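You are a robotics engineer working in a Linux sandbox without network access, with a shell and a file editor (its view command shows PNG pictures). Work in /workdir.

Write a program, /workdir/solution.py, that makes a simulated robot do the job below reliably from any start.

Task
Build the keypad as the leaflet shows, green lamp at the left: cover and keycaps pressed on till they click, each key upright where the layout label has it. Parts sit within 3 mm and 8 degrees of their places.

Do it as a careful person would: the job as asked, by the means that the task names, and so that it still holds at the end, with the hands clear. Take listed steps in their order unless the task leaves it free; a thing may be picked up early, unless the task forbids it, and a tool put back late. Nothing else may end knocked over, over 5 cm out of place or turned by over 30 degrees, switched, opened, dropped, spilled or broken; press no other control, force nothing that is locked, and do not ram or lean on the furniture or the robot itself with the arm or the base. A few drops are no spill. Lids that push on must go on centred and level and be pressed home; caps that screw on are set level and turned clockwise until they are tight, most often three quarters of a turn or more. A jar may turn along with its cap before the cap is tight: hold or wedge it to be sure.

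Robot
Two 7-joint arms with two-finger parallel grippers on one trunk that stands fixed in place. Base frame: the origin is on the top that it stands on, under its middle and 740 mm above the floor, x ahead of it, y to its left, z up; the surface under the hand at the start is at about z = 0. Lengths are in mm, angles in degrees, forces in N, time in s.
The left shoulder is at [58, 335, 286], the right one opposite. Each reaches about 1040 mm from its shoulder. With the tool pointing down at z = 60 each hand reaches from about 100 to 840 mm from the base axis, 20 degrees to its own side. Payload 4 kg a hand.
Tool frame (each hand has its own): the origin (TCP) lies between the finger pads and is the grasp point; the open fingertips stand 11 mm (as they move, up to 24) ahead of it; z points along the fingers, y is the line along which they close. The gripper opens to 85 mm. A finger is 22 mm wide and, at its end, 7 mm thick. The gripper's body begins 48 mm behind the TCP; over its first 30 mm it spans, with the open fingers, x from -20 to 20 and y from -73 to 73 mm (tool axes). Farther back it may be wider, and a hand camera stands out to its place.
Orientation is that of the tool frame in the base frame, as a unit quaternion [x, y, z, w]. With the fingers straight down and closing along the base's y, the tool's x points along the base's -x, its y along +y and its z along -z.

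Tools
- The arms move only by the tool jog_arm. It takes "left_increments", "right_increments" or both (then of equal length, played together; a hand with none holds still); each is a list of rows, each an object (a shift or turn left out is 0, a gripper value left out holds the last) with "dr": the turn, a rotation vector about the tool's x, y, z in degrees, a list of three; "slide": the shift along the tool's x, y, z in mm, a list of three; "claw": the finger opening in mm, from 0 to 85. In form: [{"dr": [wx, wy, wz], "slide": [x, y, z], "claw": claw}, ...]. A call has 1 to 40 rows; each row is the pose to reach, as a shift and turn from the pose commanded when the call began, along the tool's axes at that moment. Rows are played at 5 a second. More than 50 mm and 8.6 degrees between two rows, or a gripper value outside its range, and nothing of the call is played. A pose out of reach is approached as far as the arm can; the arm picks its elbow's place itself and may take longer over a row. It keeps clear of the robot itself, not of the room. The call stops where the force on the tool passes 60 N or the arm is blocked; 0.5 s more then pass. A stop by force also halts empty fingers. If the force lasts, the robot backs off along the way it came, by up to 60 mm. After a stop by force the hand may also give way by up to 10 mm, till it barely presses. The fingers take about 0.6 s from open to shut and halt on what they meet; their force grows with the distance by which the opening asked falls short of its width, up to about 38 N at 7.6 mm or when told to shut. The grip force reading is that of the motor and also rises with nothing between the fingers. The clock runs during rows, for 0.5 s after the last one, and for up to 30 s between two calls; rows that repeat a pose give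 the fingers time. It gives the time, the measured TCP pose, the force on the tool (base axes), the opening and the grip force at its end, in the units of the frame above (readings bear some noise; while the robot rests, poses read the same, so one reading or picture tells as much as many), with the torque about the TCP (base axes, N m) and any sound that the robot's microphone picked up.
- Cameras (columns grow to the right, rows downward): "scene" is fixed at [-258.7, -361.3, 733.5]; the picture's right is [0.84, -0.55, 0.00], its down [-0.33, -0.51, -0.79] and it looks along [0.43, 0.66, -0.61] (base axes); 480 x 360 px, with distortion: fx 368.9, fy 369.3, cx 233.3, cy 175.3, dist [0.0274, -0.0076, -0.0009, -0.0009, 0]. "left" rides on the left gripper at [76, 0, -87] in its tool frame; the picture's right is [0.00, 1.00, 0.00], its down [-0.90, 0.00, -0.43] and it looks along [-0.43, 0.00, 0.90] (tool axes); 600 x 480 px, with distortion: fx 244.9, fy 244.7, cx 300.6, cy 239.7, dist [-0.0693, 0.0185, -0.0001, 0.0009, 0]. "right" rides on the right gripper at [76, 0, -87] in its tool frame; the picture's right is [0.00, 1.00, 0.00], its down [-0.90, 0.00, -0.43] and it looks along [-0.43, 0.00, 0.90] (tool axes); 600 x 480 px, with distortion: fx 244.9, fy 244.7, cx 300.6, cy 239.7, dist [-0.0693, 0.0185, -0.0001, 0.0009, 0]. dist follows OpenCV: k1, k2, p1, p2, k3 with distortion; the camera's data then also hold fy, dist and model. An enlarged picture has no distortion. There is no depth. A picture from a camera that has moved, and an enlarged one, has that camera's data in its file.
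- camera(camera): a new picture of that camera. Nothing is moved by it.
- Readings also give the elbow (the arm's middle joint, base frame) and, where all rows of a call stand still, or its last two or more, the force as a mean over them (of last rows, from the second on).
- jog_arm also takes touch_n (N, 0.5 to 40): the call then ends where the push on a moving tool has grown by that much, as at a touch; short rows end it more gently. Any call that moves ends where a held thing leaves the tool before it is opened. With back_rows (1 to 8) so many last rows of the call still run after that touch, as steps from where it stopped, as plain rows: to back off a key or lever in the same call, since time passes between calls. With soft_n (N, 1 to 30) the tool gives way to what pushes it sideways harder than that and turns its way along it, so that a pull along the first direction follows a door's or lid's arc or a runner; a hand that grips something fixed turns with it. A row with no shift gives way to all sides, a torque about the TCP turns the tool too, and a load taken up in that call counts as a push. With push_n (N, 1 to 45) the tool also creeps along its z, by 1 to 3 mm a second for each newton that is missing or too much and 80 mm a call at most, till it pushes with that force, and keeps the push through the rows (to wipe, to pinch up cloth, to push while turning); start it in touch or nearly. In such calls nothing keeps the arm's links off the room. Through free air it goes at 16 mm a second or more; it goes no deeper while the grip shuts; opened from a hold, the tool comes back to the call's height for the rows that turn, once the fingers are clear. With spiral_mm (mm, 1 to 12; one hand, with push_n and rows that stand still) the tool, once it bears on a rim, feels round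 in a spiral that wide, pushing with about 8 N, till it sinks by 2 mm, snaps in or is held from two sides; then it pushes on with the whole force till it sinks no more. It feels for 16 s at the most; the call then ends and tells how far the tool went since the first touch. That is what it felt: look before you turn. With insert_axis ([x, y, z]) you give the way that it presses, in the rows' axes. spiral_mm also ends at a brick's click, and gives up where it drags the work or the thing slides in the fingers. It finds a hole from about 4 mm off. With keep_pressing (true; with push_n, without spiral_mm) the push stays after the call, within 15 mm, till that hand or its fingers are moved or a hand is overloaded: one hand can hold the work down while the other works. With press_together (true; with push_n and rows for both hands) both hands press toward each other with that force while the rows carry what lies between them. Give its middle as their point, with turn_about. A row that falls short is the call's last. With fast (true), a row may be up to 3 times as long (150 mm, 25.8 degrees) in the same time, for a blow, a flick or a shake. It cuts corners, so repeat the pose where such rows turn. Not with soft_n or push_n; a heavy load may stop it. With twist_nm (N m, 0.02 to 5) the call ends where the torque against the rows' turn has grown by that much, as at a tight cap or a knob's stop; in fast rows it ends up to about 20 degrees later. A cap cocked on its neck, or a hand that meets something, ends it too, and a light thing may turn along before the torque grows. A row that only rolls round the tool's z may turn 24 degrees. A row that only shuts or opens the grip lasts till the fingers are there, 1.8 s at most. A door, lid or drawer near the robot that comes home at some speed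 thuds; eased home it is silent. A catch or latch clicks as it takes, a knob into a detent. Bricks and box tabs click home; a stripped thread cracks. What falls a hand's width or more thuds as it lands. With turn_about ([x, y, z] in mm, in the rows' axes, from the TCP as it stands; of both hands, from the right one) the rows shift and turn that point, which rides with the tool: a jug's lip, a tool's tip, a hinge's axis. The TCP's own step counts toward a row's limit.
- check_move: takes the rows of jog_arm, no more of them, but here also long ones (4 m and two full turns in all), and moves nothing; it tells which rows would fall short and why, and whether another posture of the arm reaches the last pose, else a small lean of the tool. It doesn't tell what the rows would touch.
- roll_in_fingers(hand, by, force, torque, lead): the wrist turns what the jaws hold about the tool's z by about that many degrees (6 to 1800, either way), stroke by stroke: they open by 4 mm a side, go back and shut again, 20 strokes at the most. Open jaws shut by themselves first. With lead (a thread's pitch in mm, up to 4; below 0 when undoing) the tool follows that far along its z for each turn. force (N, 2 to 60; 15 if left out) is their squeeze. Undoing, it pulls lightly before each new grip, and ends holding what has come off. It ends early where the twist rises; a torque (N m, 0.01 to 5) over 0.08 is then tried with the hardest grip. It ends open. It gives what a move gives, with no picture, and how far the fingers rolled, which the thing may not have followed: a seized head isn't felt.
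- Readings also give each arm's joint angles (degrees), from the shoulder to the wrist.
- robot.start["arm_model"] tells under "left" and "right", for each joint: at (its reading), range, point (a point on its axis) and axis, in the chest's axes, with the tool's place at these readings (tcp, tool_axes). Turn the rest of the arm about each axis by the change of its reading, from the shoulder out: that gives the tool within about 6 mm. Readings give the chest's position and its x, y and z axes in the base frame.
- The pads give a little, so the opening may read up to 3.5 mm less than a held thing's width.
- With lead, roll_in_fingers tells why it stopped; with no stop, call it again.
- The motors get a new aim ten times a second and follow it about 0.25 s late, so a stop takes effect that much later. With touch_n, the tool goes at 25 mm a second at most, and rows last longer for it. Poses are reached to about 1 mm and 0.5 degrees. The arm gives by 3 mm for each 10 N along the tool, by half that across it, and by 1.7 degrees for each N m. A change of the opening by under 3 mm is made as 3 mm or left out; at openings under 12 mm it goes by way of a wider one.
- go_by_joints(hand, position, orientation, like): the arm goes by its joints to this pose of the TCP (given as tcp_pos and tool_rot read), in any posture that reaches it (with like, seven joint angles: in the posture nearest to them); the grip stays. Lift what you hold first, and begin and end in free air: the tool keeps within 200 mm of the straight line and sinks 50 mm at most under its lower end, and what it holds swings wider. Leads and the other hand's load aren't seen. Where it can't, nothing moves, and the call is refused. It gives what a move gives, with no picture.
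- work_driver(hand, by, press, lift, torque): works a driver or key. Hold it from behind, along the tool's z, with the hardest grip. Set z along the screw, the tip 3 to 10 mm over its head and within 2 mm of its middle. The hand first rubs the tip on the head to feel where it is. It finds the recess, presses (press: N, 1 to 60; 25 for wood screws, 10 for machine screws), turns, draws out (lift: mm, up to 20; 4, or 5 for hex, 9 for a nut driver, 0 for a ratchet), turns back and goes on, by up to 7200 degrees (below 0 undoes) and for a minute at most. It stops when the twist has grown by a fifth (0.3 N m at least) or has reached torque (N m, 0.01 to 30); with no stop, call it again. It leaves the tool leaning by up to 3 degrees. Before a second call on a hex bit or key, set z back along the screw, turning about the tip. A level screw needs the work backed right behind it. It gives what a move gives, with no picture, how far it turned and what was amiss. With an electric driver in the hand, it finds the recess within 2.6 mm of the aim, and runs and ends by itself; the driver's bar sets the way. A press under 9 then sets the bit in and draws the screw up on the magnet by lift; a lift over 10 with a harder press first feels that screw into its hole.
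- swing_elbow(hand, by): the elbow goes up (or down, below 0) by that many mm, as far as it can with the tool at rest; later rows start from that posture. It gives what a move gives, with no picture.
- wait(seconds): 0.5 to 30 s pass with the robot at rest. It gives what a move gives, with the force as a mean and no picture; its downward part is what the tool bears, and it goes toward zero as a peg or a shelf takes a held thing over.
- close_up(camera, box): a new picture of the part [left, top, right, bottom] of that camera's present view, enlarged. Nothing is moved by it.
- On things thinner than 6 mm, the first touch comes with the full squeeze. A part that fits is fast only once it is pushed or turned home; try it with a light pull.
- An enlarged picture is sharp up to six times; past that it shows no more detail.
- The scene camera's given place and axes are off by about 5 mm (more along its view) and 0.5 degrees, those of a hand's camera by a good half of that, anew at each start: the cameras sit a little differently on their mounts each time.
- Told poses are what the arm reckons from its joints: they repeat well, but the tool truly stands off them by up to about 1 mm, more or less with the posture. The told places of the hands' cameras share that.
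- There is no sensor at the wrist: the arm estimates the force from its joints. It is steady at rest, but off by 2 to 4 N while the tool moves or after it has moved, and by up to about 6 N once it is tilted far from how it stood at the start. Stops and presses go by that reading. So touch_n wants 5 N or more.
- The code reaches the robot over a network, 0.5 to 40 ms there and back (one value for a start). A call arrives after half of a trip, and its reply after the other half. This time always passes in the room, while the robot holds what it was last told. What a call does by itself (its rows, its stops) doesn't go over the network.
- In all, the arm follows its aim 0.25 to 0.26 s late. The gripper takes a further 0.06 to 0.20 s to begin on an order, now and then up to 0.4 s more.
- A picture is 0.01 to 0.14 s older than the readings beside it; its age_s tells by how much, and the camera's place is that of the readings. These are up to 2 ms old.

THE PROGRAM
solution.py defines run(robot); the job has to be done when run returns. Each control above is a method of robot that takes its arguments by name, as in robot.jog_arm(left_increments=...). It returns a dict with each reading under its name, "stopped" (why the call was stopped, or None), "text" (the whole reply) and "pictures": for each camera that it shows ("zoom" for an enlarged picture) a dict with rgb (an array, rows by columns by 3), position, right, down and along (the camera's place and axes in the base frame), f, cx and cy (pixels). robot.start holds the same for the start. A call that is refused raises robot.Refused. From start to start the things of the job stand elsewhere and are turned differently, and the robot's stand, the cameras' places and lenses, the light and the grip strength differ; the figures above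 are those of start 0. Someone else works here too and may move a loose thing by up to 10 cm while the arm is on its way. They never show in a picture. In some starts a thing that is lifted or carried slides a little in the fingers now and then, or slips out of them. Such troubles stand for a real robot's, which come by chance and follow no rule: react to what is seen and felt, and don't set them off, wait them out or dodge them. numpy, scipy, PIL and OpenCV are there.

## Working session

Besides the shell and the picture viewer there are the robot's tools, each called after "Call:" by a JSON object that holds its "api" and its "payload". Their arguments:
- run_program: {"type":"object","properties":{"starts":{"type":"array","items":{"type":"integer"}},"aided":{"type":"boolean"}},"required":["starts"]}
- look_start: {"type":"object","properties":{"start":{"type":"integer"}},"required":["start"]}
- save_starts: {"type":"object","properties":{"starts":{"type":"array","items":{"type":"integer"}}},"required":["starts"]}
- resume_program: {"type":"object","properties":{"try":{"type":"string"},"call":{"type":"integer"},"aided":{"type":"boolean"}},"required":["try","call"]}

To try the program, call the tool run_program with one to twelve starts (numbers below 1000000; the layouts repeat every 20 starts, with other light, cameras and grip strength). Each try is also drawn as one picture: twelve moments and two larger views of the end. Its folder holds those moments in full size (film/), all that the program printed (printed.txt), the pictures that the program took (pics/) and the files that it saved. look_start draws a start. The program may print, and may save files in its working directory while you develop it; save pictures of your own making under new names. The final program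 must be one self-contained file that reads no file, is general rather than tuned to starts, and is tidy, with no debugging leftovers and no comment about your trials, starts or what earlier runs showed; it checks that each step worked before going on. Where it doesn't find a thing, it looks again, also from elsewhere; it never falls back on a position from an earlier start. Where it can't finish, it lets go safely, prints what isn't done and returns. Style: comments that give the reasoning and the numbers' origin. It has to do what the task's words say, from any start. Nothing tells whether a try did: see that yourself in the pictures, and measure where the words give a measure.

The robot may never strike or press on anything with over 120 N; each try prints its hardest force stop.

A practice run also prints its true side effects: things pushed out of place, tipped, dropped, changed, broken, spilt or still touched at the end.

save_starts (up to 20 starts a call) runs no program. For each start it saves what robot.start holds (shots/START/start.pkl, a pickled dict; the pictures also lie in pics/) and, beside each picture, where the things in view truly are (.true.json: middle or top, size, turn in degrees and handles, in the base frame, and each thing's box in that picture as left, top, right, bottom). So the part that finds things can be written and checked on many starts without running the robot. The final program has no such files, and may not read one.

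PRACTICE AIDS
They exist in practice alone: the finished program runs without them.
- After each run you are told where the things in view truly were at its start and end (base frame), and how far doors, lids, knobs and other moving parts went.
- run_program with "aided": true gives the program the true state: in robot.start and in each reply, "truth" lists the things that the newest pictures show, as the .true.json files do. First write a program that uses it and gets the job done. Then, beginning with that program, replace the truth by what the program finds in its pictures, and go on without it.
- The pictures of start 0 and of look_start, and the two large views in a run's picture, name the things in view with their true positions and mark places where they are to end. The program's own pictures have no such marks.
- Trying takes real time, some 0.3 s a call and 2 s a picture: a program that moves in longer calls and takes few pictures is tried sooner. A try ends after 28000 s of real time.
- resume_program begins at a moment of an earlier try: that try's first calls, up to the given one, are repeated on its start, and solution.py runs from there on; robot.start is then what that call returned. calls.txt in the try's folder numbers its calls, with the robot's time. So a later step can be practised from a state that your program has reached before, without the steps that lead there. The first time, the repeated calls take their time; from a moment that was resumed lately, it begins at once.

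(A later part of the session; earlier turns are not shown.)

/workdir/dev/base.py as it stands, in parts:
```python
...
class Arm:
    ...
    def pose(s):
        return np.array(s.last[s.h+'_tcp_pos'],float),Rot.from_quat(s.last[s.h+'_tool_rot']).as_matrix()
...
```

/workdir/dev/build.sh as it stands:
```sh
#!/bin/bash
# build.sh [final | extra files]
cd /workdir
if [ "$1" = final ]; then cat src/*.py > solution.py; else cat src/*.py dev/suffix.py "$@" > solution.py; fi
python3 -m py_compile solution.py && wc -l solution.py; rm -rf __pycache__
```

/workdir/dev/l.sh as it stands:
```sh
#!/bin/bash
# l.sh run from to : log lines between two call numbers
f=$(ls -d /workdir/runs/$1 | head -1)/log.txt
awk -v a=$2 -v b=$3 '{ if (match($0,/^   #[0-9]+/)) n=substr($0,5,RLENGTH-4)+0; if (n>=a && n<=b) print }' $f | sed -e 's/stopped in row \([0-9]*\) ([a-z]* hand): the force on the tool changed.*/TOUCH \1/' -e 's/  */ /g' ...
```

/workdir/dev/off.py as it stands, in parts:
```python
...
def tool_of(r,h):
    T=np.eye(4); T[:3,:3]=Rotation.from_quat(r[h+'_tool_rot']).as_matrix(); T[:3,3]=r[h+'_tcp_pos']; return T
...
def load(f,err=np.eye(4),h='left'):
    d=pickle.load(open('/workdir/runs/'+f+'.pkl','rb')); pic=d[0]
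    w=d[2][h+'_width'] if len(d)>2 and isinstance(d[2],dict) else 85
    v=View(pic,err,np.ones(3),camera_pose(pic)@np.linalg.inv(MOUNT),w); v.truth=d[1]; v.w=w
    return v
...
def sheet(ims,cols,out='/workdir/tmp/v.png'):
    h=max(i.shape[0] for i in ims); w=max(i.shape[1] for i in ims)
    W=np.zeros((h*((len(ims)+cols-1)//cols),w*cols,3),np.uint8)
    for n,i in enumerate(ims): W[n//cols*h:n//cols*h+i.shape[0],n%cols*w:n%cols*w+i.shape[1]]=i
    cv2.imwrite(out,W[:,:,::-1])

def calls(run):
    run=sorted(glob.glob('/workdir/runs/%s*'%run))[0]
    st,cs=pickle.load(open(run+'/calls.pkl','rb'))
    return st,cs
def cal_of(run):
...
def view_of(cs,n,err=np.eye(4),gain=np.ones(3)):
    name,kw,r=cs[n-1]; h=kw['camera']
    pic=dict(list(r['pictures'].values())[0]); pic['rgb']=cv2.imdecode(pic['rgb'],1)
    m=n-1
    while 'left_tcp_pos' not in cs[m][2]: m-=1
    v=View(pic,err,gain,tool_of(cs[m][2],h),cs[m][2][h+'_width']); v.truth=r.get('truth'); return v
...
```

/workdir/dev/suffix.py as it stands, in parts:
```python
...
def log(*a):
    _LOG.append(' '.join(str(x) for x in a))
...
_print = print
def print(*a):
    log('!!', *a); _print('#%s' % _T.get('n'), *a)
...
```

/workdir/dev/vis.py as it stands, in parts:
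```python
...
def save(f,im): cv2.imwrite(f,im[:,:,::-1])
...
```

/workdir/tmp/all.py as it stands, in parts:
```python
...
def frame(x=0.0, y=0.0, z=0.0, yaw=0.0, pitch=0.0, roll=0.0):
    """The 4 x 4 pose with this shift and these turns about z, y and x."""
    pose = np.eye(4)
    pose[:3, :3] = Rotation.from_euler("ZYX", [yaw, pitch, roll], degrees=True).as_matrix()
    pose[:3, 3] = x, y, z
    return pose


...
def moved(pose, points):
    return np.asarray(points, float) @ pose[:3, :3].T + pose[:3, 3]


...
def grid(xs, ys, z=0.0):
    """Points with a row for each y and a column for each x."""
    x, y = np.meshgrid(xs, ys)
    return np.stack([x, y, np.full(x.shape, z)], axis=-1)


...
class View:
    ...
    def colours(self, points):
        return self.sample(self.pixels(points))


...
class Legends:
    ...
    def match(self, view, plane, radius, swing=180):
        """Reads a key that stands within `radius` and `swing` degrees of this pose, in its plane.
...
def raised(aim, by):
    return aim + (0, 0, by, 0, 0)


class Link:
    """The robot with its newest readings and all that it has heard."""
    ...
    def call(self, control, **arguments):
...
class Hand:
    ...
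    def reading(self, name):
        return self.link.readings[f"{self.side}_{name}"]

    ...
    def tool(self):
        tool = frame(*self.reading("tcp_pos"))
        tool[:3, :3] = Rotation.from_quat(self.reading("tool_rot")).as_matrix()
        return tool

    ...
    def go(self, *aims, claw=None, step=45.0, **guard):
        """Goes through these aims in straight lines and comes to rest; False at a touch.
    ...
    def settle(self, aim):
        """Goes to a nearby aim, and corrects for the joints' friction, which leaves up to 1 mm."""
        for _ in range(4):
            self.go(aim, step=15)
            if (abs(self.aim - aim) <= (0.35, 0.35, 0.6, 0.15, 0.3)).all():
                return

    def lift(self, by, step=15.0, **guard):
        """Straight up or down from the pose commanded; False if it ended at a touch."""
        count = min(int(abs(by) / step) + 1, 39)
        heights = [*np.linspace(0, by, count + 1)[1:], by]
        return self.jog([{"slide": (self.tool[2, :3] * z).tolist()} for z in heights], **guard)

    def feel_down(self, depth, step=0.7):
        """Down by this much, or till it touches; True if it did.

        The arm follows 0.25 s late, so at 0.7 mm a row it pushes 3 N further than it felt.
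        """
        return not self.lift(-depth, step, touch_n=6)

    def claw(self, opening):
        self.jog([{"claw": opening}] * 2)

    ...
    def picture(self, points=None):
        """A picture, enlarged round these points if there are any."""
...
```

Call:
{"api": "resume_program", "payload": {"try": "028_start11", "call": 93, "aided": true}}

```text
start 11: the program ran to its end; ended at 178 s after 24 calls; force stops 0; side effects: none; picture: runs/029_start11/film.png
truly, at the start (base frame, mm): keypad circuit sheet middle [432.0, 630.0, 28.0], turned -91.0 degrees; rubber dome sheet middle [350.0, 634.0, 31.0], turned -89.0 degrees; keypad cover middle [442.0, 340.0, 8.0], turned -96.0 degrees; keycap middle [303.0, -54.0, 12.0], turned -71.0 degrees; keycap middle [259.0, -71.0, 12.0], turned -66.0 degrees; keycap middle [351.0, -36.0, 12.0], turned -68.0 degrees; keycap middle [223.0, 26.0, 12.0], turned -74.0 degrees; keycap middle [397.0, -21.0, 12.0], turned -68.0 degrees; keycap middle [317.0, 56.0, 12.0], turned -65.0 degrees; keycap middle [333.0, 9.0, 12.0], turned -67.0 degrees; keycap middle [239.0, -21.0, 12.0], turned -71.0 degrees; keycap middle [252.0, 89.0, 12.0], turned -66.0 degrees; keycap middle [346.0, 122.0, 12.0], turned -68.0 degrees; keycap middle [288.0, -5.0, 12.0], turned -74.0 degrees; keycap middle [207.0, 73.0, 12.0], turned -70.0 degrees; keycap middle [364.0, 74.0, 12.0], turned -77.0 degrees
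truly, at the end (base frame, mm): keypad back plate middle [326.0, 332.0, 19.0], turned -90.0 degrees; keypad cover middle [326.0, 338.0, 28.0], turned -90.0 degrees; keycap middle [303.0, -54.0, 12.0], turned -71.0 degrees; keycap middle [259.0, -71.0, 12.0], turned -66.0 degrees; keycap middle [351.0, -36.0, 12.0], turned -68.0 degrees; keycap middle [223.0, 26.0, 12.0], turned -74.0 degrees; keycap middle [397.0, -21.0, 12.0], turned -68.0 degrees; keycap middle [317.0, 56.0, 12.0], turned -65.0 degrees; keycap middle [333.0, 9.0, 12.0], turned -67.0 degrees; keycap middle [239.0, -21.0, 12.0], turned -71.0 degrees; keycap middle [252.0, 89.0, 12.0], turned -66.0 degrees; keycap middle [346.0, 122.0, 12.0], turned -68.0 degrees; keycap middle [288.0, -5.0, 12.0], turned -74.0 degrees; keycap middle [207.0, 73.0, 12.0], turned -70.0 degrees; keycap middle [364.0, 74.0, 12.0], turned -77.0 degrees; keycap middle [269.0, 39.0, 12.0], turned -66.0 degrees
start [322.  337.2  59. ] [-1.0, -1.0, -0.5] [0.18, -0.29, 0.01] []
press [322.5 337.3  55.3] [-4.1, -1.2, 19.5] [0.05, -0.33, 0.1] ['snap']
up 0 [322.5 337.3  55.3] [-3.9, -1.3, 18.5] [0.09, -0.33, 0.08] []
up 1 [322.5 337.3  55.4] [-3.7, -1.2, 15.4] [0.08, -0.34, 0.07] []
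up 2 [322.5 337.3  55.5] [-2.9, -1.1, 12.3] [0.06, -0.28, 0.08] []
up 3 [322.5 337.3  55.5] [-2.7, -1.0, 9.4] [0.05, -0.32, 0.07] []
up 4 [322.5 337.3  55.6] [-2.0, -1.1, 6.1] [0.08, -0.29, 0.06] []
up 5 [322.7 337.1  56.4] [-1.1, -1.2, 4.6] [0.15, -0.24, 0.02] ['pop']
up 6 [322.4 337.2  56.5] [-0.8, -1.5, 2.3] [0.16, -0.3, 0.02] []
up 7 [322.3 337.2  56.7] [-1.1, -1.3, -1.0] [0.14, -0.22, 0.0] []
clear [322.2 337.3  62.1] [-1.0, -0.9, -3.4] [0.22, -0.26, -0.04] []
start [322.2 337.2  58.9] [-0.8, -0.6, -2.0] [0.22, -0.08, 0.13] []
press [322.2 336.5  55. ] [-2.8, -2.3, 17.4] [0.14, -0.08, 0.16] ['snap']
up 0 [322.2 336.5  55. ] [-1.9, -1.7, 14.4] [0.18, -0.08, 0.14] []
up 1 [322.2 336.5  55.1] [-1.4, -1.4, 11.2] [0.15, -0.07, 0.14] []
up 2 [322.2 336.6  55.2] [-1.1, -1.5, 8.0] [0.16, -0.07, 0.14] []
up 3 [322.2 336.6  55.3] [-0.7, -1.6, 5.0] [0.19, -0.08, 0.14] []
up 4 [322.2 336.6  55.4] [0.1, -1.7, 2.1] [0.19, -0.06, 0.13] []
up 5 [322.2 336.6  55.4] [0.1, -1.3, 2.1] [0.14, -0.05, 0.15] []
up 6 [321.2 337.1  55.4] [-0.1, -1.0, -0.9] [0.25, 0.1, 0.09] []
clear [321.9 336.5  60.7] [-1.2, -0.8, -3.5] [0.12, 0.02, 0.11] []
calls 24 real s 59
```

```bash
cd /workdir && cat > tmp/d1.py <<'EOF'
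import re,sys,numpy as np,glob
np.set_printoptions(suppress=True,precision=2)
for d in sorted(glob.glob('/workdir/runs/%s*'%sys.argv[1]),key=lambda s:int(s.split('start')[-1])):
    L=open(d+'/log.txt').read().split('\n')
    last={}
    for i,l in enumerate(L):
        m=re.match(r'  measure (back plate|circuit sheet|dome sheet|cover) 8 \[([^\]]*)\]',l)
        if m and i+1<len(L) and L[i+1].startswith('  sight_jig'):
            p=np.array([float(x) for x in m.group(2).split()])
            sj=np.array([float(x) for x in re.findall(r'\[([^\]]*)\]',L[i+1])[0].split()])
            # jig x = -y base, jig y = +x base
            q=p.copy(); q[0]-=sj[1]; q[1]+=sj[0]; q[2]-=sj[2]
            last[m.group(1)]=q
    pops=sum('pop' in l for l in L)
    if 'back plate' in last:
        b=last['back plate']
        print(d.split('/')[-1],'pops',pops,*['| %s %s'%(k[:3],(v-b)[:4]) for k,v in last.items() if k!='back plate'])
EOF
python3 tmp/d1.py 028; dev/l.sh 028_start11 25 84 230 | grep -v '^ #.* l [0-9]* .*j \[[^]]*\] $'
```

```text
028_start1 pops 0 | cir [ 0.02 -0.82  6.91 -0.05] | dom [ 0.5  -0.43  7.84 -0.03] | cov [-0.19 -1.18  7.62 -0.37]
028_start2 pops 0 | cir [ 0.13 -0.29  7.46 -0.13] | dom [ 0.62 -1.27  8.33  0.03] | cov [-0.07 -1.36  7.89 -0.32]
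028_start3 pops 0 | cir [ 0.38 -0.53  7.32  0.04] | dom [-16.62  -5.65   8.22  -0.41]
028_start4 pops 0 | cir [-0.11  0.02  7.25  0.12] | dom [ 0.68 -0.29  7.86  0.09] | cov [-0.14 -0.16  7.56 -0.02]
028_start5 pops 0 | cir [ 0.22  0.11  6.61 -0.08] | dom [ 0.8  -0.71  7.5   0.12] | cov [ 0.62  0.12  7.56 -0.15]
028_start6 pops 0 | cir [-0.15 -0.67  7.03 -0.14] | dom [ 0.53 -1.49  7.94  0.02] | cov [-0.17 -1.1   7.49 -0.45]
028_start7 pops 1 | cir [-0.05 -0.12  6.42  0.01] | dom [0.95 0.01 7.22 0.17] | cov [ 0.49 -0.36  7.41  0.  ]
028_start8 pops 0 | cir [ 0.41 -0.33  7.64 -0.1 ] | dom [ 1.01 -0.28  8.42 -0.03] | cov [-0.45  0.13  8.22  0.08]
028_start9 pops 0 | cir [-0.16 -0.11  7.06 -0.34] | dom [ 0.7  -0.2   7.79 -0.15] | cov [-0.06 -0.83  7.6  -0.14]
028_start10 pops 0 | cir [-0.64 -0.15  7.5  -0.04] | dom [ 0.54 -0.81  8.32 -0.04] | cov [-0.54 -1.22  8.19 -0.41]
028_start11 pops 15 | cir [ 0.27 -0.35  7.64  0.05] | dom [0.92 0.03 7.98 0.06] | cov [-0.22 -1.13  8.21 -0.02]
028_start12 pops 0 | cir [-0.03 -0.26  7.59  0.11] | dom [ 0.86 -0.14  8.08  0.06] | cov [-0.63 -1.49  8.15  0.18]
 #28 close_up [70, 9, 544, 389]
 measure back plate 6 [325.04 336.31 26.62 -89.65 -0.89 -0.35] ('vs guess', array([ 0.69, 0.2 , -0.37, 0.52, -0.6 , -0.3 ])) [([325.0, 331.0, 35.0], -90.0, 1, [27.0, 44.0])]
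 sight_jig [-0.02 -0.26 -0.48 0.02]
 #33 t=60.5 l 24 [325.7 383.5 36.6 -90.59 -19.87] F [-0.6, -4.1, -1.2] w 56.0 33.7 j [120, -40, 146, 133, 10, 24, -69] TOUCH 24
 #37 close_up [51, 0, 551, 399]
 measure back plate 8 [326.14 338.19 12.05 -90.13 0.04 1.58] ('vs guess', array([-0.92, 0.51, 0.53, -0.1 , 0.04, 1.58])) [([326.0, 332.0, 19.0], -90.0, 0, [12.0, 27.0])]
 sight_jig [ 0.18 0.22 -0.41 -0. ]
== laying the circuit sheet
 measure circuit sheet 8 [432.36 627.53 31.03 88.91 0.18 -0.45] ('vs guess', array([-3.74, 2.08, 3.03, -1.09, 0.18, -0.45])) [([432.0, 630.0, 28.0], -91.0, 0, [28.0, 29.0])]
 #39 close_up [78, 0, 525, 357]
 measure circuit sheet 8 [432.59 630.7 27.71 -91.03 -0.03 0.17] ('vs guess', array([-3.19, 0.14, -3.31, 0.06, 0.15, -0.28])) [([432.0, 630.0, 28.0], -91.0, 0, [28.0, 29.0])]
 sight_jig [ 0. 0.15 -0.01 -0.01]
 #41 close_up [111, 58, 492, 363]
 measure circuit sheet 5 [432.48 630.09 27.2 -91. 0.08 0.2 ] ('vs guess', array([ 0.61, -0.1 , -0.51, 0.03, 0.11, 0.04])) [([432.0, 630.0, 28.0], -91.0, 0, [28.0, 29.0])]
 #46 close_up [79, 27, 531, 388]
 measure circuit sheet 6 [326.47 337.63 34.65 -89.92 -0.23 0.24] ('vs guess', array([ 0.51, 0.16, -0.03, 0.21, -0.1 , -0.06])) [([326.0, 338.0, 36.0], -90.0, 0, [35.0, 37.0])]
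 sight_jig [ 0.15 -0.06 -0.53 -0.01]
 #55 close_up [62, 0, 536, 379]
 measure circuit sheet 8 [326.31 337.98 19.75 -90.08 0.02 0.28] ('vs guess', array([0.23, 0.45, 0.28, 0.06, 0.02, 0.28])) [([326.0, 338.0, 20.0], -90.0, 0, [20.0, 21.0])]
 sight_jig [ 0.04 0.12 -0.35 -0.02]
== laying the dome sheet
 measure dome sheet 8 [351.48 632.75 28.93 91. -0.16 -0.26] ('vs guess', array([-1.52, -1.05, 0.93, 1. , -0.16, -0.26])) [([350.0, 634.0, 31.0], -89.0, 0, [28.0, 34.0])]
 #57 close_up [76, 0, 522, 356]
 measure dome sheet 8 [350.71 634.59 27.74 -89.01 0.06 0.15] ('vs guess', array([-1.85, -0.74, -1.19, -0.01, -0.1 , -0.11])) [([350.0, 634.0, 31.0], -89.0, 0, [28.0, 34.0])]
 sight_jig [-0.79 -0.03 -0.24 -0.01]
 #59 close_up [114, 57, 495, 361]
 measure dome sheet 5 [350.52 634.06 27.49 -88.99 0.18 0.13] ('vs guess', array([ 0.53, -0.2 , -0.25, 0.01, 0.12, -0.02])) [([350.0, 634.0, 31.0], -89.0, 0, [28.0, 34.0])]
 #64 close_up [78, 33, 520, 386]
 measure dome sheet 6 [325.19 338.73 34.7 -90.12 0.02 0.02] ('vs guess', array([-0.48, 0.23, -0.04, 0.05, -0.11, -0.04])) [([325.0, 339.0, 38.0], -90.0, 0, [35.0, 41.0])]
 sight_jig [ 0.29 -0.14 -0.41 -0.02]
 #74 close_up [64, 0, 537, 378]
 measure dome sheet 8 [326.85 338.39 20.07 -90.07 -0.03 1.78] ('vs guess', array([-0.32, 1.07, -0.31, 0.07, -0.03, 1.78])) [([326.0, 339.0, 24.0], -90.0, 0, [21.0, 26.0])]
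 sight_jig [ 0.01 0.01 -0.37 -0.01]
== laying the cover
 measure cover 8 [441.95 339.54 1.27 84.67 -0.92 0.22] ('vs guess', array([-0.88, 1.4 , 1.27, 0.67, -0.92, 0.22])) [([442.0, 340.0, 8.0], -96.0, 0, [0.0, 16.0])]
 #76 close_up [105, 5, 497, 319]
 measure cover 8 [442.34 339.36 -0.55 -96.15 0.42 -0.21] ('vs guess', array([ 0.17, 0.41, -1.81, -0.82, -0.49, 0.02])) [([442.0, 340.0, 8.0], -96.0, 0, [0.0, 16.0])]
 sight_jig [ 0.02 0.4 -0.14 -0. ]
 #78 close_up [97, 39, 505, 366]
 measure cover 5 [443. 339.92 -1.6 -96.14 0.13 -0.12] ('vs guess', array([-0.62, 0.6 , -1.05, 0.01, -0.3 , 0.09])) [([442.0, 340.0, 8.0], -96.0, 0, [0.0, 16.0])]
 #83 close_up [55, 1, 556, 402]
 measure cover 6 [326.29 337.02 34.92 -89.76 -0.05 -0.01] ('vs guess', array([ 0.6 , 0.04, 0.65, 0.32, -0.08, 0.01])) [([326.0, 337.0, 44.0], -90.0, 0, [36.0, 52.0])]
 sight_jig [ 0.26 0.07 -0.23 -0. ]
```

```bash
cd /workdir && cat > tmp/d2.py <<'EOF'
import sys; sys.path.insert(0,'/workdir/dev')
from off import *
st,cs=calls('028_start11'); err,jig=cal_of('028_start11')[0]
ims=[]
for n,z in ((55,20.4),(74,21.5),(90,30)):
    v=view_of(cs,n,err)
    print(v.pose[:3,3])
    P=moved(frame(326,338,0,-90),grid(np.arange(-135,135,.18),np.arange(40,-40,-.18),z))
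    ims.append(np.clip(v.colours(P),0,255).astype(np.uint8))
sheet(ims,1)
EOF
python3 tmp/d2.py
```

```text
[362.18 338.98 184.16]
[361.39 339.19 185.95]
[362.   338.3  189.55]
```

View /workdir/tmp/v.png

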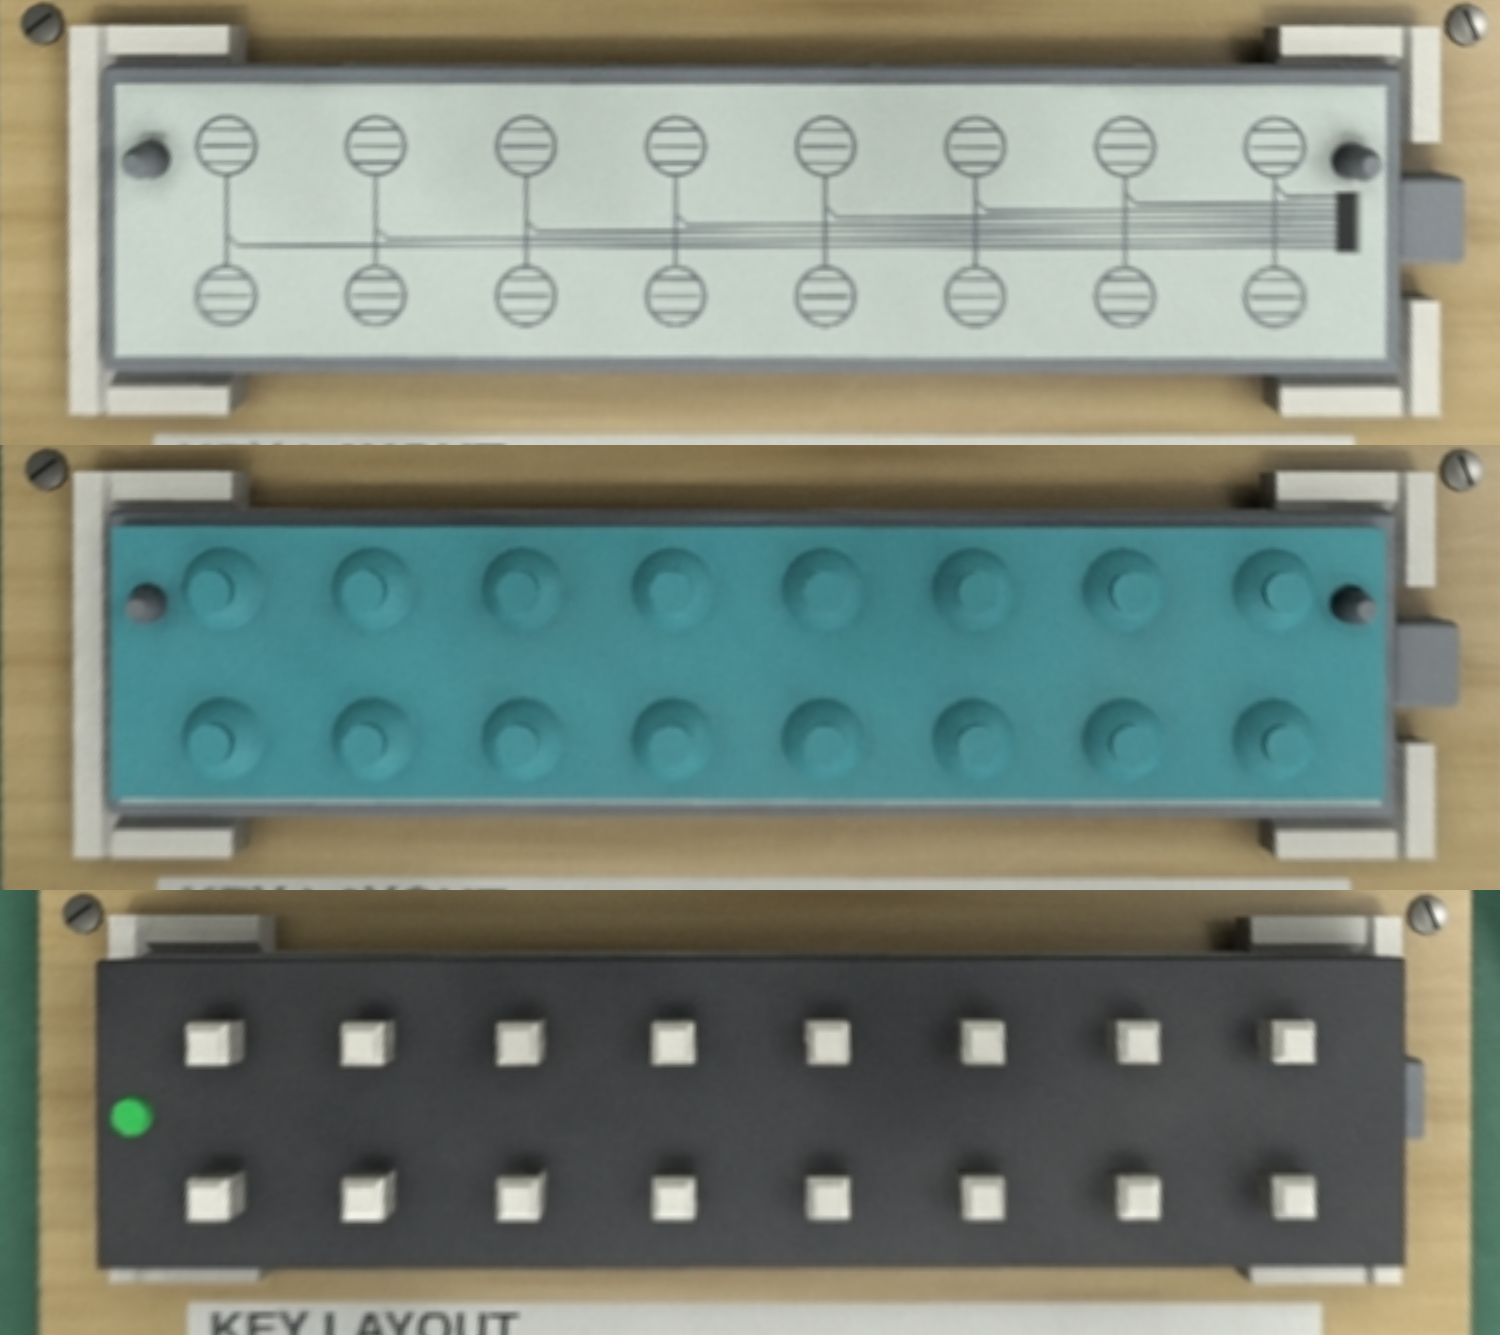

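```bash
cd /workdir && cat > dev/p1.py <<'EOF'

def probe(robot):
    link = Link(robot); hand = Hand(link, 'left')
    def st(tag):
        _print(tag, hand.aim[:3], hand.reading('force'), link.sounds); link.sounds.clear()
    aim = hand.aim + (1.0, 0.8, 0, 0, 0)
    hand.settle(aim); st('hover')
    hand.feel_down(15.5); st('down')
    hand.claw(64); hand.lift(30, step=5)
    a0 = np.array([321.7, 337.4, 58.8, -180.1, -10.2])
    hand.go(raised(hand.aim, 20), raised(a0, 30), claw=0)
    for rep in range(3):
        hand.go(raised(a0, 10)); hand.go(a0); link.sounds.clear()
        hand.lift(-11, step=1.5); st('press')
        hand.lift(14, step=3); s = list(link.sounds); st('clear')
        if 'pop' not in s: break
EOF
dev/build.sh dev/p1.py
```

```text
1402 solution.py
```

Call:
{"api": "resume_program", "payload": {"try": "028_start11", "call": 85}}

```text
start 11: the program ran to its end; ended at 157 s after 13 calls; force stops 0; side effects: none; picture: runs/030_start11/film.png
truly, at the start (base frame, mm): keypad circuit sheet middle [432.0, 630.0, 28.0], turned -91.0 degrees; rubber dome sheet middle [350.0, 634.0, 31.0], turned -89.0 degrees; keypad cover middle [442.0, 340.0, 8.0], turned -96.0 degrees; keycap middle [303.0, -54.0, 12.0], turned -71.0 degrees; keycap middle [259.0, -71.0, 12.0], turned -66.0 degrees; keycap middle [351.0, -36.0, 12.0], turned -68.0 degrees; keycap middle [223.0, 26.0, 12.0], turned -74.0 degrees; keycap middle [397.0, -21.0, 12.0], turned -68.0 degrees; keycap middle [317.0, 56.0, 12.0], turned -65.0 degrees; keycap middle [333.0, 9.0, 12.0], turned -67.0 degrees; keycap middle [239.0, -21.0, 12.0], turned -71.0 degrees; keycap middle [252.0, 89.0, 12.0], turned -66.0 degrees; keycap middle [346.0, 122.0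, 12.0], turned -68.0 degrees; keycap middle [288.0, -5.0, 12.0], turned -74.0 degrees; keycap middle [207.0, 73.0, 12.0], turned -70.0 degrees; keycap middle [364.0, 74.0, 12.0], turned -77.0 degrees
truly, at the end (base frame, mm): keypad back plate middle [326.0, 332.0, 19.0], turned -90.0 degrees; keypad circuit sheet middle [326.0, 338.0, 20.0], turned -90.0 degrees; rubber dome sheet middle [326.0, 339.0, 24.0], turned -90.0 degrees; keypad cover middle [326.0, 338.0, 28.0], turned -90.0 degrees; keycap middle [303.0, -54.0, 12.0], turned -71.0 degrees; keycap middle [259.0, -71.0, 12.0], turned -66.0 degrees; keycap middle [351.0, -36.0, 12.0], turned -68.0 degrees; keycap middle [223.0, 26.0, 12.0], turned -74.0 degrees; keycap middle [397.0, -21.0, 12.0], turned -68.0 degrees; keycap middle [317.0, 56.0, 12.0], turned -65.0 degrees; keycap middle [333.0, 9.0, 12.0], turned -67.0 degrees; keycap middle [239.0, -21.0, 12.0], turned -71.0 degrees; keycap middle [252.0, 89.0, 12.0], turned -66.0 degrees; keycap middle [346.0, 122.0, 12.0], turned -68.0 degrees; keycap middle [288.0, -5.0, 12.0], turned -74.0 degrees; keycap middle [207.0, 73.0, 12.0], turned -70.0 degrees
hover [327.  294.3  58.5] [-2.6, 0.0, -1.7] []
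down [326.3 293.6  44.7] [-4.5, -2.1, 0.3] []
press [321.3 337.4  54.8] [-4.0, -2.1, 20.6] ['snap']
clear [321.6 337.8  62.3] [-0.7, -1.8, -1.7] []
calls 13 real s 33
```

```bash
cd /workdir && dev/l.sh 028_start11 59 75 200; dev/l.sh 028_start8 60 85 200
```

```text
 #59 close_up [114, 57, 495, 361]
 measure dome sheet 5 [350.52 634.06 27.49 -88.99 0.18 0.13] ('vs guess', array([ 0.53, -0.2 , -0.25, 0.01, 0.12, -0.02])) [([350.0, 634.0, 31.0], -89.0, 0, [28.0, 34.0])]
 #60 t=103.9 l 10 [ 351.4 587.3 49.2 -268.85 -20.2 ] F [-1.7, 0.1, 0.2] w 64.1 0.1 j [109, -51, 119, 130, 88, 61, 38] 
 #61 t=105.2 l 2 [ 351.7 587.1 50.1 -268.96 -20.19] F [-1.0, -0.8, 1.9] w 26.1 5.0 j [109, -51, 119, 130, 88, 61, 38] 
 #62 t=106.7 l 5 [ 351. 587.5 61.1 -268.85 -20.2 ] F [-1.4, -0.1, -1.4] w 26.1 4.7 j [108, -50, 118, 130, 86, 61, 40] 
 #63 t=109.2 l 10 [ 324.8 291.3 57.4 -270.17 -20.12] F [-1.2, -0.6, 0.9] w 26.1 4.5 j [163, -49, 118, 135, 68, 64, -7] 
 #64 close_up [78, 33, 520, 386]
 measure dome sheet 6 [325.19 338.73 34.7 -90.12 0.02 0.02] ('vs guess', array([-0.48, 0.23, -0.04, 0.05, -0.11, -0.04])) [([325.0, 339.0, 38.0], -90.0, 0, [35.0, 41.0])]
 sight_jig [ 0.29 -0.14 -0.41 -0.02]
 #65 t=110.1 l 2 [ 325.9 291.1 57.3 -270.17 -20.12] F [-1.5, -0.4, 0.3] w 26.1 5.3 j [163, -49, 118, 134, 68, 64, -7] 
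 #66 t=111.0 l 2 [ 325.5 290.6 57.5 -270.09 -20.11] F [-2.0, -0.2, 0.1] w 26.1 4.8 j [163, -49, 118, 134, 68, 64, -7] 
 #67 t=111.9 l 2 [ 325.3 290.2 51.1 -270.17 -20.12] F [-2.1, 0.9, -0.3] w 26.1 5.2 j [164, -50, 119, 135, 69, 64, -8] 
 #68 t=112.8 l 2 [ 325.6 291.4 51. -270.08 -20.03] F [-2.1, 0.4, -0.7] w 26.1 4.4 j [164, -50, 119, 135, 69, 64, -8] 
 #69 t=113.7 l 2 [ 325.3 290.2 51.1 -270.73 -20.11] F [-2.5, 1.1, -1.0] w 26.1 4.7 j [164, -50, 119, 135, 69, 64, -8] 
 #70 t=114.7 l 2 [ 325.5 291.2 50.8 -270.08 -20.03] F [-3.2, 1.1, -0.3] w 26.1 4.9 j [164, -50, 119, 135, 69, 64, -8] 
 #71 t=116.0 l 2 [ 325.5 291.2 50.8 -270.24 -20.03] F [-2.9, 1.0, -0.4] w 62.3 0.1 j [164, -50, 119, 135, 69, 64, -8] 
 #72 t=117.5 l 5 [ 325. 290.6 66. -270.24 -20.03] F [-0.9, -0.7, -1.8] w 62.3 0.2 j [162, -48, 116, 134, 66, 65, -6] 
 #73 t=121.0 l 15 [ 282.3 338.2 104.3 -179.89 -2.86] F [-1.5, -1.5, -0.8] w 85.3 0.0 j [124, -25, 116, 142, 39, 37, -40] 
 #74 close_up [64, 0, 537, 378]
 measure dome sheet 8 [326.85 338.39 20.07 -90.07 -0.03 1.78] ('vs guess', array([-0.32, 1.07, -0.31, 0.07, -0.03, 1.78])) [([326.0, 339.0, 24.0], -90.0, 0, [21.0, 26.0])]
 sight_jig [ 0.01 0.01 -0.37 -0.01]
== laying the cover
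 measure cover 8 [441.95 339.54 1.27 84.67 -0.92 0.22] ('vs guess', array([-0.88, 1.4 , 1.27, 0.67, -0.92, 0.22])) [([442.0, 340.0, 8.0], -96.0, 0, [0.0, 16.0])]
 #75 t=123.0 l 6 [ 380.7 339.8 110.6 -179.79 9.64] F [-2.0, -1.3, -1.8] w 85.3 0.1 j [130, -25, 124, 136, 48, 28, -45] 
 #60 t=108.0 l 5 [299.7 879.1 59.6 -88.83 -12.1 ] F [0.6, -1.7, -0.4] w 24.4 7.2 j [-58, 63, 28, 53, -29, 81, -8] 
 #61 t=110.6 l 10 [273.3 583.2 55.4 -90.24 -11.85] F [-0.1, -0.5, -1.0] w 24.4 7.7 j [-37, 36, 27, 119, -31, 44, -4] 
 #62 close_up [79, 49, 537, 415]
 measure dome sheet 6 [273.37 538.41 33.64 -90.17 0.09 -0.08] ('vs guess', array([ 0.32, 0.25, -0.01, 0.08, -0.06, -0.11])) [([273.0, 538.0, 37.0], -90.0, 0, [34.0, 41.0])]
 sight_jig [ 0.29 0.17 -0.21 0.03]
 #63 t=111.6 l 2 [275.2 585.1 56.5 -89.67 -11.94] F [-0.6, -0.8, -1.6] w 24.4 7.2 j [-37, 36, 27, 118, -31, 44, -4] 
 #64 t=112.5 l 2 [274.7 584.1 56.1 -89.67 -11.94] F [-0.8, -0.6, -1.9] w 24.4 7.2 j [-37, 36, 27, 119, -31, 44, -4] 
 #65 t=113.5 l 2 [274.3 582.9 56. -90.25 -11.93] F [-0.7, -0.5, -2.0] w 24.4 7.0 j [-37, 36, 27, 119, -31, 44, -4] 
 #66 t=114.4 l 2 [274.9 583.9 56. -89.67 -11.94] F [-0.5, -0.4, -1.8] w 24.4 7.7 j [-37, 36, 27, 119, -31, 44, -4] 
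 #67 t=115.4 l 2 [274.1 584.1 50. -90.25 -11.77] F [-0.2, -0.6, -1.0] w 24.4 7.2 j [-37, 36, 26, 119, -32, 43, -3] 
 #68 t=116.3 l 2 [274.6 584. 50. -89.76 -11.85] F [-0.4, -0.7, -0.8] w 24.4 7.1 j [-37, 36, 27, 119, -32, 43, -3] 
 #69 t=117.2 l 2 [274.6 584. 49.9 -89.76 -11.85] F [-0.4, -0.7, -0.8] w 24.4 7.2 j [-37, 36, 26, 119, -32, 43, -3] 
 #70 t=118.2 l 2 [274.6 584. 49.8 -90.2 -12.34] F [-0.2, -0.8, -0.7] w 24.4 7.3 j [-37, 37, 27, 118, -32, 44, -3] 
 #71 t=119.5 l 2 [274.6 584. 49.8 -90.2 -12.34] F [-0.2, -0.8, -0.5] w 62.0 0.0 j [-37, 37, 27, 118, -32, 44, -3] 
 #72 t=121.1 l 5 [274.7 584.2 64.4 -90.19 -12.26] F [0.1, -1.4, -2.3] w 62.0 0.0 j [-36, 35, 28, 118, -30, 46, -5] 
 #73 t=124.6 l 15 [336.2 538.6 92.8 -0.13 9.87] F [2.3, -0.6, 0.3] w 85.2 0.0 j [9, 42, 62, 116, -37, 54, -106] 
 #74 close_up [84, 0, 519, 348]
 measure dome sheet 8 [275.72 538.88 20.24 -89.87 -0.01 -0.07] ('vs guess', array([ 0.18, 0.79, -0.03, -0.03, -0.01, -0.07])) [([276.0, 538.0, 24.0], -90.0, 0, [21.0, 26.0])]
 sight_jig [ 0.18 -0.05 -0.32 -0.02]
== laying the cover
 measure cover 8 [385.56 539.91 -0.03 93.76 0.11 1.36] ('vs guess', array([ 1.76, 0.94, -0.03, 0.76, 0.11, 1.36])) [([386.0, 538.0, 8.0], -86.0, 0, [0.0, 16.0])]
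 #75 t=126.7 l 6 [ 447.5 540.5 110.1 -359.64 9.98] F [1.1, -1.2, 0.2] w 85.2 0.0 j [9, 49, 60, 96, -37, 69, -119] 
 #76 close_up [107, 14, 493, 323]
 measure cover 8 [386.15 538.58 -0.67 -86.2 0.12 -0.59] ('vs guess', array([ 1.37, 0.51, -0.63, 0.05, 0.22, 0.77])) [([386.0, 538.0, 8.0], -86.0, 0, [0.0, 16.0])]
 sight_jig [ 0.04 0.29 -0.02 -0. ]
 #77 t=130.4 l 15 [382.6 583.9 47.6 -86.22 -20.04] F [0.9, -1.5, 0.1] w 63.2 0.1 j [-32, 46, 27, 100, -37, 60, -14] 
 #78 close_up [111, 56, 501, 367]
 measure cover 5 [386.24 537.85 -1.18 -86.29 0. -0.45] ('vs guess', array([ 0.73, 0.05, -0.51, -0.1 , -0.12, 0.15])) [([386.0, 538.0, 8.0], -86.0, 0, [0.0, 16.0])]
 #79 t=133.0 l 10 [384.3 583.1 24.3 -86.3 -19.87] F [1.4, -0.8, -0.3] w 63.2 0.0 j [-32, 48, 26, 101, -39, 58, -13] 
 #80 t=134.3 l 2 [384.3 583.1 24.3 -86.3 -19.87] F [1.5, -1.0, -0.9] w 56.0 39.7 j [-32, 48, 26, 101, -39, 58, -13] 
 #81 t=135.9 l 5 [384.1 583.1 36.1 -86.31 -19.79] F [1.4, -0.5, -2.1] w 56.0 39.7 j [-32, 47, 26, 101, -38, 59, -14] 
 #82 t=137.8 l 7 [274.6 585.1 59.7 -89.89 -19.87] F [1.1, -0.3, 0.1] w 56.0 39.4 j [-40, 40, 28, 112, -32, 56, -1] 
 #83 close_up [77, 29, 536, 396]
 measure cover 6 [275.51 541.07 35.39 -90.2 0.6 0.06] ('vs guess', array([-1.25, 0.77, 1.17, -0.3 , 0.47, -0.09])) [([275.0, 540.0, 43.0], -90.0, 0, [35.0, 52.0])]
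 sight_jig [ 0.41 0.38 -0.15 0.01]
 #84 t=138.8 l 2 [273.6 582.8 58.7 -89.84 -20.52] F [1.3, -0.3, 0.0] w 56.0 39.8 j [-40, 40, 28, 112, -32, 56, -1] 
 #85 t=139.8 l 2 [274.2 583.8 58.4 -89.36 -20.52] F [1.2, -0.3, -0.3] w 56.0 39.1 j [-40, 40, 28, 112, -32, 56, -1] 
```

```bash
cd /workdir && cat > tmp/d3.py <<'EOF'
import sys; sys.path.insert(0,'/workdir/dev')
from off import *
rows=[]
for d in sorted(glob.glob('/workdir/runs/028*')):
    st,cs=pickle.load(open(d+'/calls.pkl','rb'))
    prev=None; cum=None
    for name,kw,r in cs:
        if 'left_tcp_pos' not in r: continue
        if name=='jog_arm' and 'left_increments' in kw and prev is not None and not r['stopped'] and 'out of reach' not in r['text']:
            T0=tool_of(prev,'left'); T1=tool_of(r,'left'); row=kw['left_increments'][-1]
            s=T0[:3,:3]@np.array(row.get('slide',[0,0,0]))
            rows.append(np.r_[s,T1[:3,3]-T0[:3,3],len(kw['left_increments']),max(abs(r['left_force'][2]),abs(prev['left_force'][2])),np.linalg.norm(row.get('dr',[0,0,0])),'claw' in row])
        prev=r
rows=np.array(rows); np.save('/workdir/tmp/moves.npy',rows)
ok=(rows[:,7]<5)
c,m=rows[:,:3],rows[:,3:6]
L=np.linalg.norm(c,axis=1)
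for lo,hi in ((0,1e-6),(1e-6,.5),(.5,.8),(.8,1.2),(1.2,2),(2,4),(4,10),(10,25),(25,100),(100,1000)):
    k=ok&(L>=lo)&(L<hi)
    if k.sum()<3: continue
    g=(c[k,:2]*m[k,:2]).sum()/max((c[k,:2]**2).sum(),1e-9)
    print(lo,hi,k.sum(),'gain %.2f'%g,'resid sd',(m[k]-c[k]).std(axis=0),'p95',np.percentile(np.abs(m[k]-c[k]),95,axis=0))
EOF
python3 tmp/d3.py
```

```text
0 1e-06 291 gain 0.00 resid sd [0.22 0.19 0.46] p95 [0.5 0.5 1.2]
1e-06 0.5 109 gain 1.26 resid sd [0.38 0.35 0.33] p95 [0.72 0.74 0.75]
0.5 0.8 172 gain 1.26 resid sd [0.37 0.45 0.4 ] p95 [0.74 0.89 0.73]
0.8 1.2 160 gain 1.26 resid sd [0.36 0.39 0.42] p95 [0.73 0.78 0.82]
1.2 2 53 gain 1.25 resid sd [0.38 0.48 0.44] p95 [0.78 0.79 0.87]
2 4 82 gain 1.12 resid sd [0.41 0.42 0.36] p95 [0.85 0.93 0.73]
4 10 237 gain 1.00 resid sd [0.4  0.38 0.49] p95 [0.75 0.72 0.86]
10 25 527 gain 1.01 resid sd [0.38 0.39 0.45] p95 [0.74 0.77 0.85]
25 100 186 gain 1.00 resid sd [0.38 0.44 0.4 ] p95 [0.71 0.86 0.77]
100 1000 443 gain 1.00 resid sd [0.81 0.54 0.77] p95 [1.73 1.13 1.63]
```

```bash
cd /workdir && dev/l.sh 028_start7 212 227 230; echo; dev/l.sh 028_start8 249 263 230; echo;  dev/l.sh 028_start9 270 284 230
```

```text
 #212 t=350.7 r 9 [ 181.9 -318.2 37.5 -182.03 -31.94] F [0.0, -1.2, 1.3] w 31.8 0.2 j [-34, 53, -51, 136, 41, 49, -55] 
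 #213 t=351.8 r 2 [ 182.2 -318. 37.5 -182.03 -31.94] F [-0.6, 0.1, 2.1] w 16.6 28.0 j [-34, 53, -51, 136, 41, 49, -55] 
 #214 t=353.3 r 5 [ 182.7 -318.4 48.8 -182.03 -31.94] F [0.3, -0.7, 0.0] w 16.6 27.6 j [-36, 51, -53, 136, 39, 51, -54] 
 #215 t=355.8 r 10 [ 296.7 -49.4 72.7 -180.47 -32.05] F [0.7, 0.3, 1.5] w 16.6 27.9 j [4, 60, -55, 96, 23, 67, -64] 
 #216 close_up [234, 216, 354, 312]
 read 3 0.53 other 0.37 [287.76 -49.33 39.22 -89.22 -0.02 -0.05] vs guess [-0. -0.67 1.26] [([285.0, -50.0, 47.0], -88.0, 0, [40.0, 55.0])]
 #217 t=356.8 r 2 [ 297.6 -49.3 71.5 -180.94 -31.94] F [0.7, 0.2, 1.6] w 16.6 27.8 j [4, 60, -55, 96, 23, 66, -64] 
 #218 t=357.7 r 2 [ 297.2 -49.6 71.1 -180.94 -31.94] F [0.9, -0.9, 1.7] w 16.6 27.6 j [4, 60, -55, 96, 23, 66, -64] 
 #219 t=358.6 r 2 [ 297.1 -49.1 71. -181.56 -31.94] F [-0.3, -0.1, 2.0] w 16.6 27.9 j [4, 60, -55, 97, 23, 66, -65] 
 #220 t=359.5 r 2 [ 296.1 -49.5 70.9 -180.94 -31.94] F [-0.5, -0.7, 1.5] w 16.6 27.0 j [4, 60, -55, 97, 23, 66, -64] 
 #221 t=361.7 r 10 [ 296.5 -49.6 69.1 -180.94 -31.94] F [0.7, 0.4, 2.2] w 16.6 27.7 j [4, 60, -55, 97, 23, 66, -64] TOUCH 9
 #222 t=362.9 r 2 [ 296.5 -49.6 69.1 -180.94 -31.94] F [0.7, 0.4, 1.5] w 22.6 0.1 j [4, 60, -55, 97, 23, 66, -64] 
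 #223 t=364.4 r 5 [ 296.1 -50. 87.5 -180.94 -31.94] F [-0.5, -1.1, 1.2] w 22.6 0.0 j [3, 58, -56, 96, 22, 68, -64] 
 #224 close_up [238, 183, 348, 271]
 read 3 0.25 other 0.38 [286.94 -43.3 30.63 -71.93 0. 0. ] vs guess [-5.87 -1.11 18. ] [([281.0, -48.0, 41.0], -93.0, 25, [30.0, 51.0])]
!! key 4 of the far row: the keycap did not settle on its stem; trying again
 #225 t=365.4 r 2 [ 296.5 -49.2 89.5 -180.94 -31.94] F [0.1, -0.9, 0.7] w 22.6 0.1 j [3, 58, -56, 96, 22, 68, -64] 
 #226 t=367.3 r 6 [ 290.5 -49.5 82. -179.9 -12.29] F [-0.1, -0.3, 1.3] w 32.6 0.1 j [9, 45, -52, 111, 32, 50, -77] 
 #227 close_up [236, 201, 354, 296]
 read 3 0.39 other 0.38 [290.88 -48.2 29.63 -65.93 0. 0. ] vs guess [-0.96 2.82 24. ] [([281.0, -48.0, 41.0], -93.0, 25, [30.0, 51.0])]

 #249 t=390.9 l 9 [ 203.9 201.9 37. -189.02 -21.98] F [1.2, -0.4, 0.6] w 32.0 0.0 j [28, 34, -1, 135, -13, 32, -8] 
 #250 t=392.0 l 2 [ 203.9 202. 37. -189.02 -21.98] F [1.2, -0.4, 0.8] w 16.8 39.9 j [28, 34, -1, 135, -13, 32, -8] 
 #251 t=393.5 l 5 [ 203.7 202. 49.2 -189.02 -21.98] F [-0.1, -0.7, -0.1] w 16.8 40.0 j [29, 32, -1, 134, -13, 35, -9] 
 #252 t=395.9 l 9 [ 294.6 444.9 71.5 -179.93 -22.15] F [1.3, -2.3, 0.4] w 16.8 39.6 j [-8, 33, 15, 121, 0, 48, 22] 
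 #253 close_up [243, 223, 361, 317]
 read 7 0.80 other 0.27 [289.36 444.79 38.52 -89.91 -0.34 -0.15] vs guess [-0.09 0.88 0.02] [([288.0, 445.0, 46.0], -91.0, 0, [38.0, 53.0])]
 #254 t=396.9 l 2 [ 293.7 445.5 71.1 -179.78 -21.9 ] F [1.3, -2.1, -0.1] w 16.8 39.3 j [-8, 33, 15, 121, 0, 47, 22] 
 #255 t=397.9 l 2 [ 293.2 444.2 70.1 -179.91 -21.9 ] F [1.3, -2.0, 0.0] w 16.8 39.5 j [-7, 33, 15, 121, 0, 47, 21] 
 #256 t=398.8 l 2 [ 293.8 445.6 70.7 -179.62 -22.01] F [0.9, -2.2, 0.3] w 16.8 39.7 j [-8, 33, 15, 121, 0, 47, 22] 
 #257 t=399.7 l 2 [ 293.4 444.6 70.5 -179.62 -22.01] F [0.9, -1.7, 0.2] w 16.8 39.3 j [-8, 33, 15, 121, 0, 47, 22] 
 #258 t=401.7 l 10 [ 292.8 445.3 69.2 -179.62 -22.01] F [1.2, -1.6, 1.2] w 16.8 39.9 j [-8, 33, 15, 121, 0, 47, 22] TOUCH 7
 #259 t=403.0 l 2 [ 293. 444.5 69.2 -179.62 -22.01] F [1.1, -3.0, 0.6] w 22.0 0.1 j [-8, 33, 15, 121, 0, 47, 22] 
 #260 t=404.6 l 5 [ 293.1 444.5 86.9 -179.62 -22.01] F [0.7, -2.2, -0.3] w 22.4 0.1 j [-8, 31, 15, 121, 0, 50, 21] 
 #261 close_up [245, 190, 358, 280]
 read 7 -0.06 other 0.40 [294.04 444.11 30.68 -86.72 0. 0. ] vs guess [0.94 5.85 3.05] [([282.0, 443.0, 41.0], -87.0, 25, [30.0, 51.0])]
!! key 8 of the far row: the keycap did not settle on its stem; trying again
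 #262 t=405.6 l 2 [ 293.2 444.4 90. -179.62 -22.01] F [0.5, -2.3, -0.7] w 22.4 0.0 j [-7, 30, 15, 120, 0, 51, 21] 
 #263 t=407.2 l 5 [ 290.5 445.6 82.5 -179.77 -11.93] F [0.9, -2.4, 0.5] w 32.4 0.0 j [-11, 25, 14, 129, -2, 37, 25] 

 #270 t=406.6 l 10 [ 284.7 470.1 84.9 -180.47 -12.06] F [-0.1, -0.6, -0.9] w 0.0 26.6 j [-26, 25, 0, 128, 9, 38, 19] 
== key 8 of the far row
 #271 t=409.1 l 9 [ 207.6 233.5 55.9 -183.98 -21.92] F [-0.3, 0.4, 0.7] w 31.9 0.0 j [13, 31, -11, 136, -3, 34, -17] 
 #272 close_up [250, 197, 361, 286]
 read 7 0.90 other 0.34 [200.77 234.48 4. -93.92 0. 0. ] vs guess [-0.05 -0.29 0.31] [([201.0, 234.0, 12.0], -93.0, 0, [4.0, 19.0])]
 #273 t=411.4 l 9 [ 206.3 234.7 37.3 -183.98 -21.92] F [-1.3, 0.1, 0.4] w 31.9 0.1 j [13, 35, -10, 137, -2, 29, -17] 
 #274 t=412.6 l 2 [ 206.3 234.7 37.4 -183.98 -21.92] F [-1.4, 0.3, 1.0] w 16.8 37.2 j [13, 34, -10, 137, -2, 30, -17] 
 #275 t=414.1 l 5 [ 206.4 233.9 48.6 -183.98 -21.92] F [-1.2, 0.3, -0.4] w 16.8 36.4 j [12, 32, -12, 137, -2, 32, -18] 
 #276 t=416.4 l 9 [ 293.2 443.3 73.7 -179.93 -22.15] F [-0.1, 1.3, 1.4] w 16.3 36.8 j [-18, 32, 0, 121, 10, 48, 10] 
 #277 close_up [251, 217, 365, 308]
 read 7 0.82 other 0.30 [290.87 443.43 40.31 -90.33 0.25 -0.15] vs guess [ 0.01 3.3 -0.39] [([287.0, 443.0, 46.0], -89.0, 2, [38.0, 54.0])]
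 #278 t=417.3 l 2 [ 290.2 442.7 71.7 -179.96 -22.15] F [0.3, 1.0, 1.5] w 16.3 37.1 j [-19, 32, -1, 121, 9, 48, 11] 
 #279 t=418.7 l 11 [ 290.6 442.7 71.7 -179.82 -22.01] F [0.1, 1.0, 1.9] w 16.3 36.8 j [-19, 33, -1, 121, 9, 48, 11] TOUCH 4
 #280 t=419.8 l 2 [ 290.6 442.6 71.7 -179.82 -22.01] F [-0.1, 1.1, 1.4] w 22.1 0.1 j [-19, 33, -1, 121, 9, 48, 11] 
 #281 t=421.3 l 5 [ 290.6 442.6 89.4 -179.93 -22.01] F [-0.5, 0.2, 1.0] w 22.1 0.0 j [-19, 30, -1, 121, 9, 51, 11] 
 #282 close_up [249, 183, 361, 273]
 read 7 -0.01 other 0.39 [293.68 444.87 30.83 -90.86 0. 0. ] vs guess [-1.9 5.57 -0.63] [([281.0, 444.0, 41.0], -89.0, 25, [30.0, 51.0])]
!! key 8 of the far row: the keycap did not settle on its stem; trying again
 #283 t=422.3 l 2 [ 290.5 442.4 90.1 -179.82 -22.01] F [-0.4, 0.3, 1.2] w 22.1 0.0 j [-19, 30, -1, 120, 9, 51, 11] 
 #284 t=423.8 l 5 [ 290.3 443.1 82.1 -180.33 -12.06] F [0.5, -0.3, 2.1] w 31.9 0.1 j [-23, 25, -2, 129, 8, 38, 14] 
```

```bash
cd /workdir && cat > tmp/d4.py <<'EOF'
import sys; sys.path.insert(0,'/workdir/dev')
from off import *
ims=[]
for run,n in (('028_start7',216),('028_start8',253),('028_start9',277),('028_start9',282),('028_start2',140),('028_start2',250)):
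    st,cs=calls(run)
    while cs[n-1][0]!='close_up': n+=1
    ims.append(view_of(cs,n).rgb.clip(0,255).astype(np.uint8))
sheet(ims,3)
EOF
python3 tmp/d4.py
cat > dev/p1.py <<'EOF'

SIDE='left'
def probe(robot):
    link = Link(robot); hand = Hand(link, SIDE)
    def st(tag):
        _print(tag, hand.aim, hand.reading('force'), hand.reading('width'), link.sounds); link.sounds.clear()
    st('start')
    r = link.call('jog_arm', **{SIDE + '_increments': [{}] * 2}, push_n=8, spiral_mm=5, insert_axis=(-hand.tool[2, :3]).tolist())
    _print([l for l in r['text'].split('\n') if not l.startswith(('left_', 'right_', 'chest'))]); st('spiral')
    hand.claw(22); st('open'); hand.lift(18, step=6); hand.picture(hand.aim[:3] + np.array([[-20,-20,-50],[20,20,-40.]]))
EOF
dev/build.sh dev/p1.py
```

```text
1396 solution.py
```

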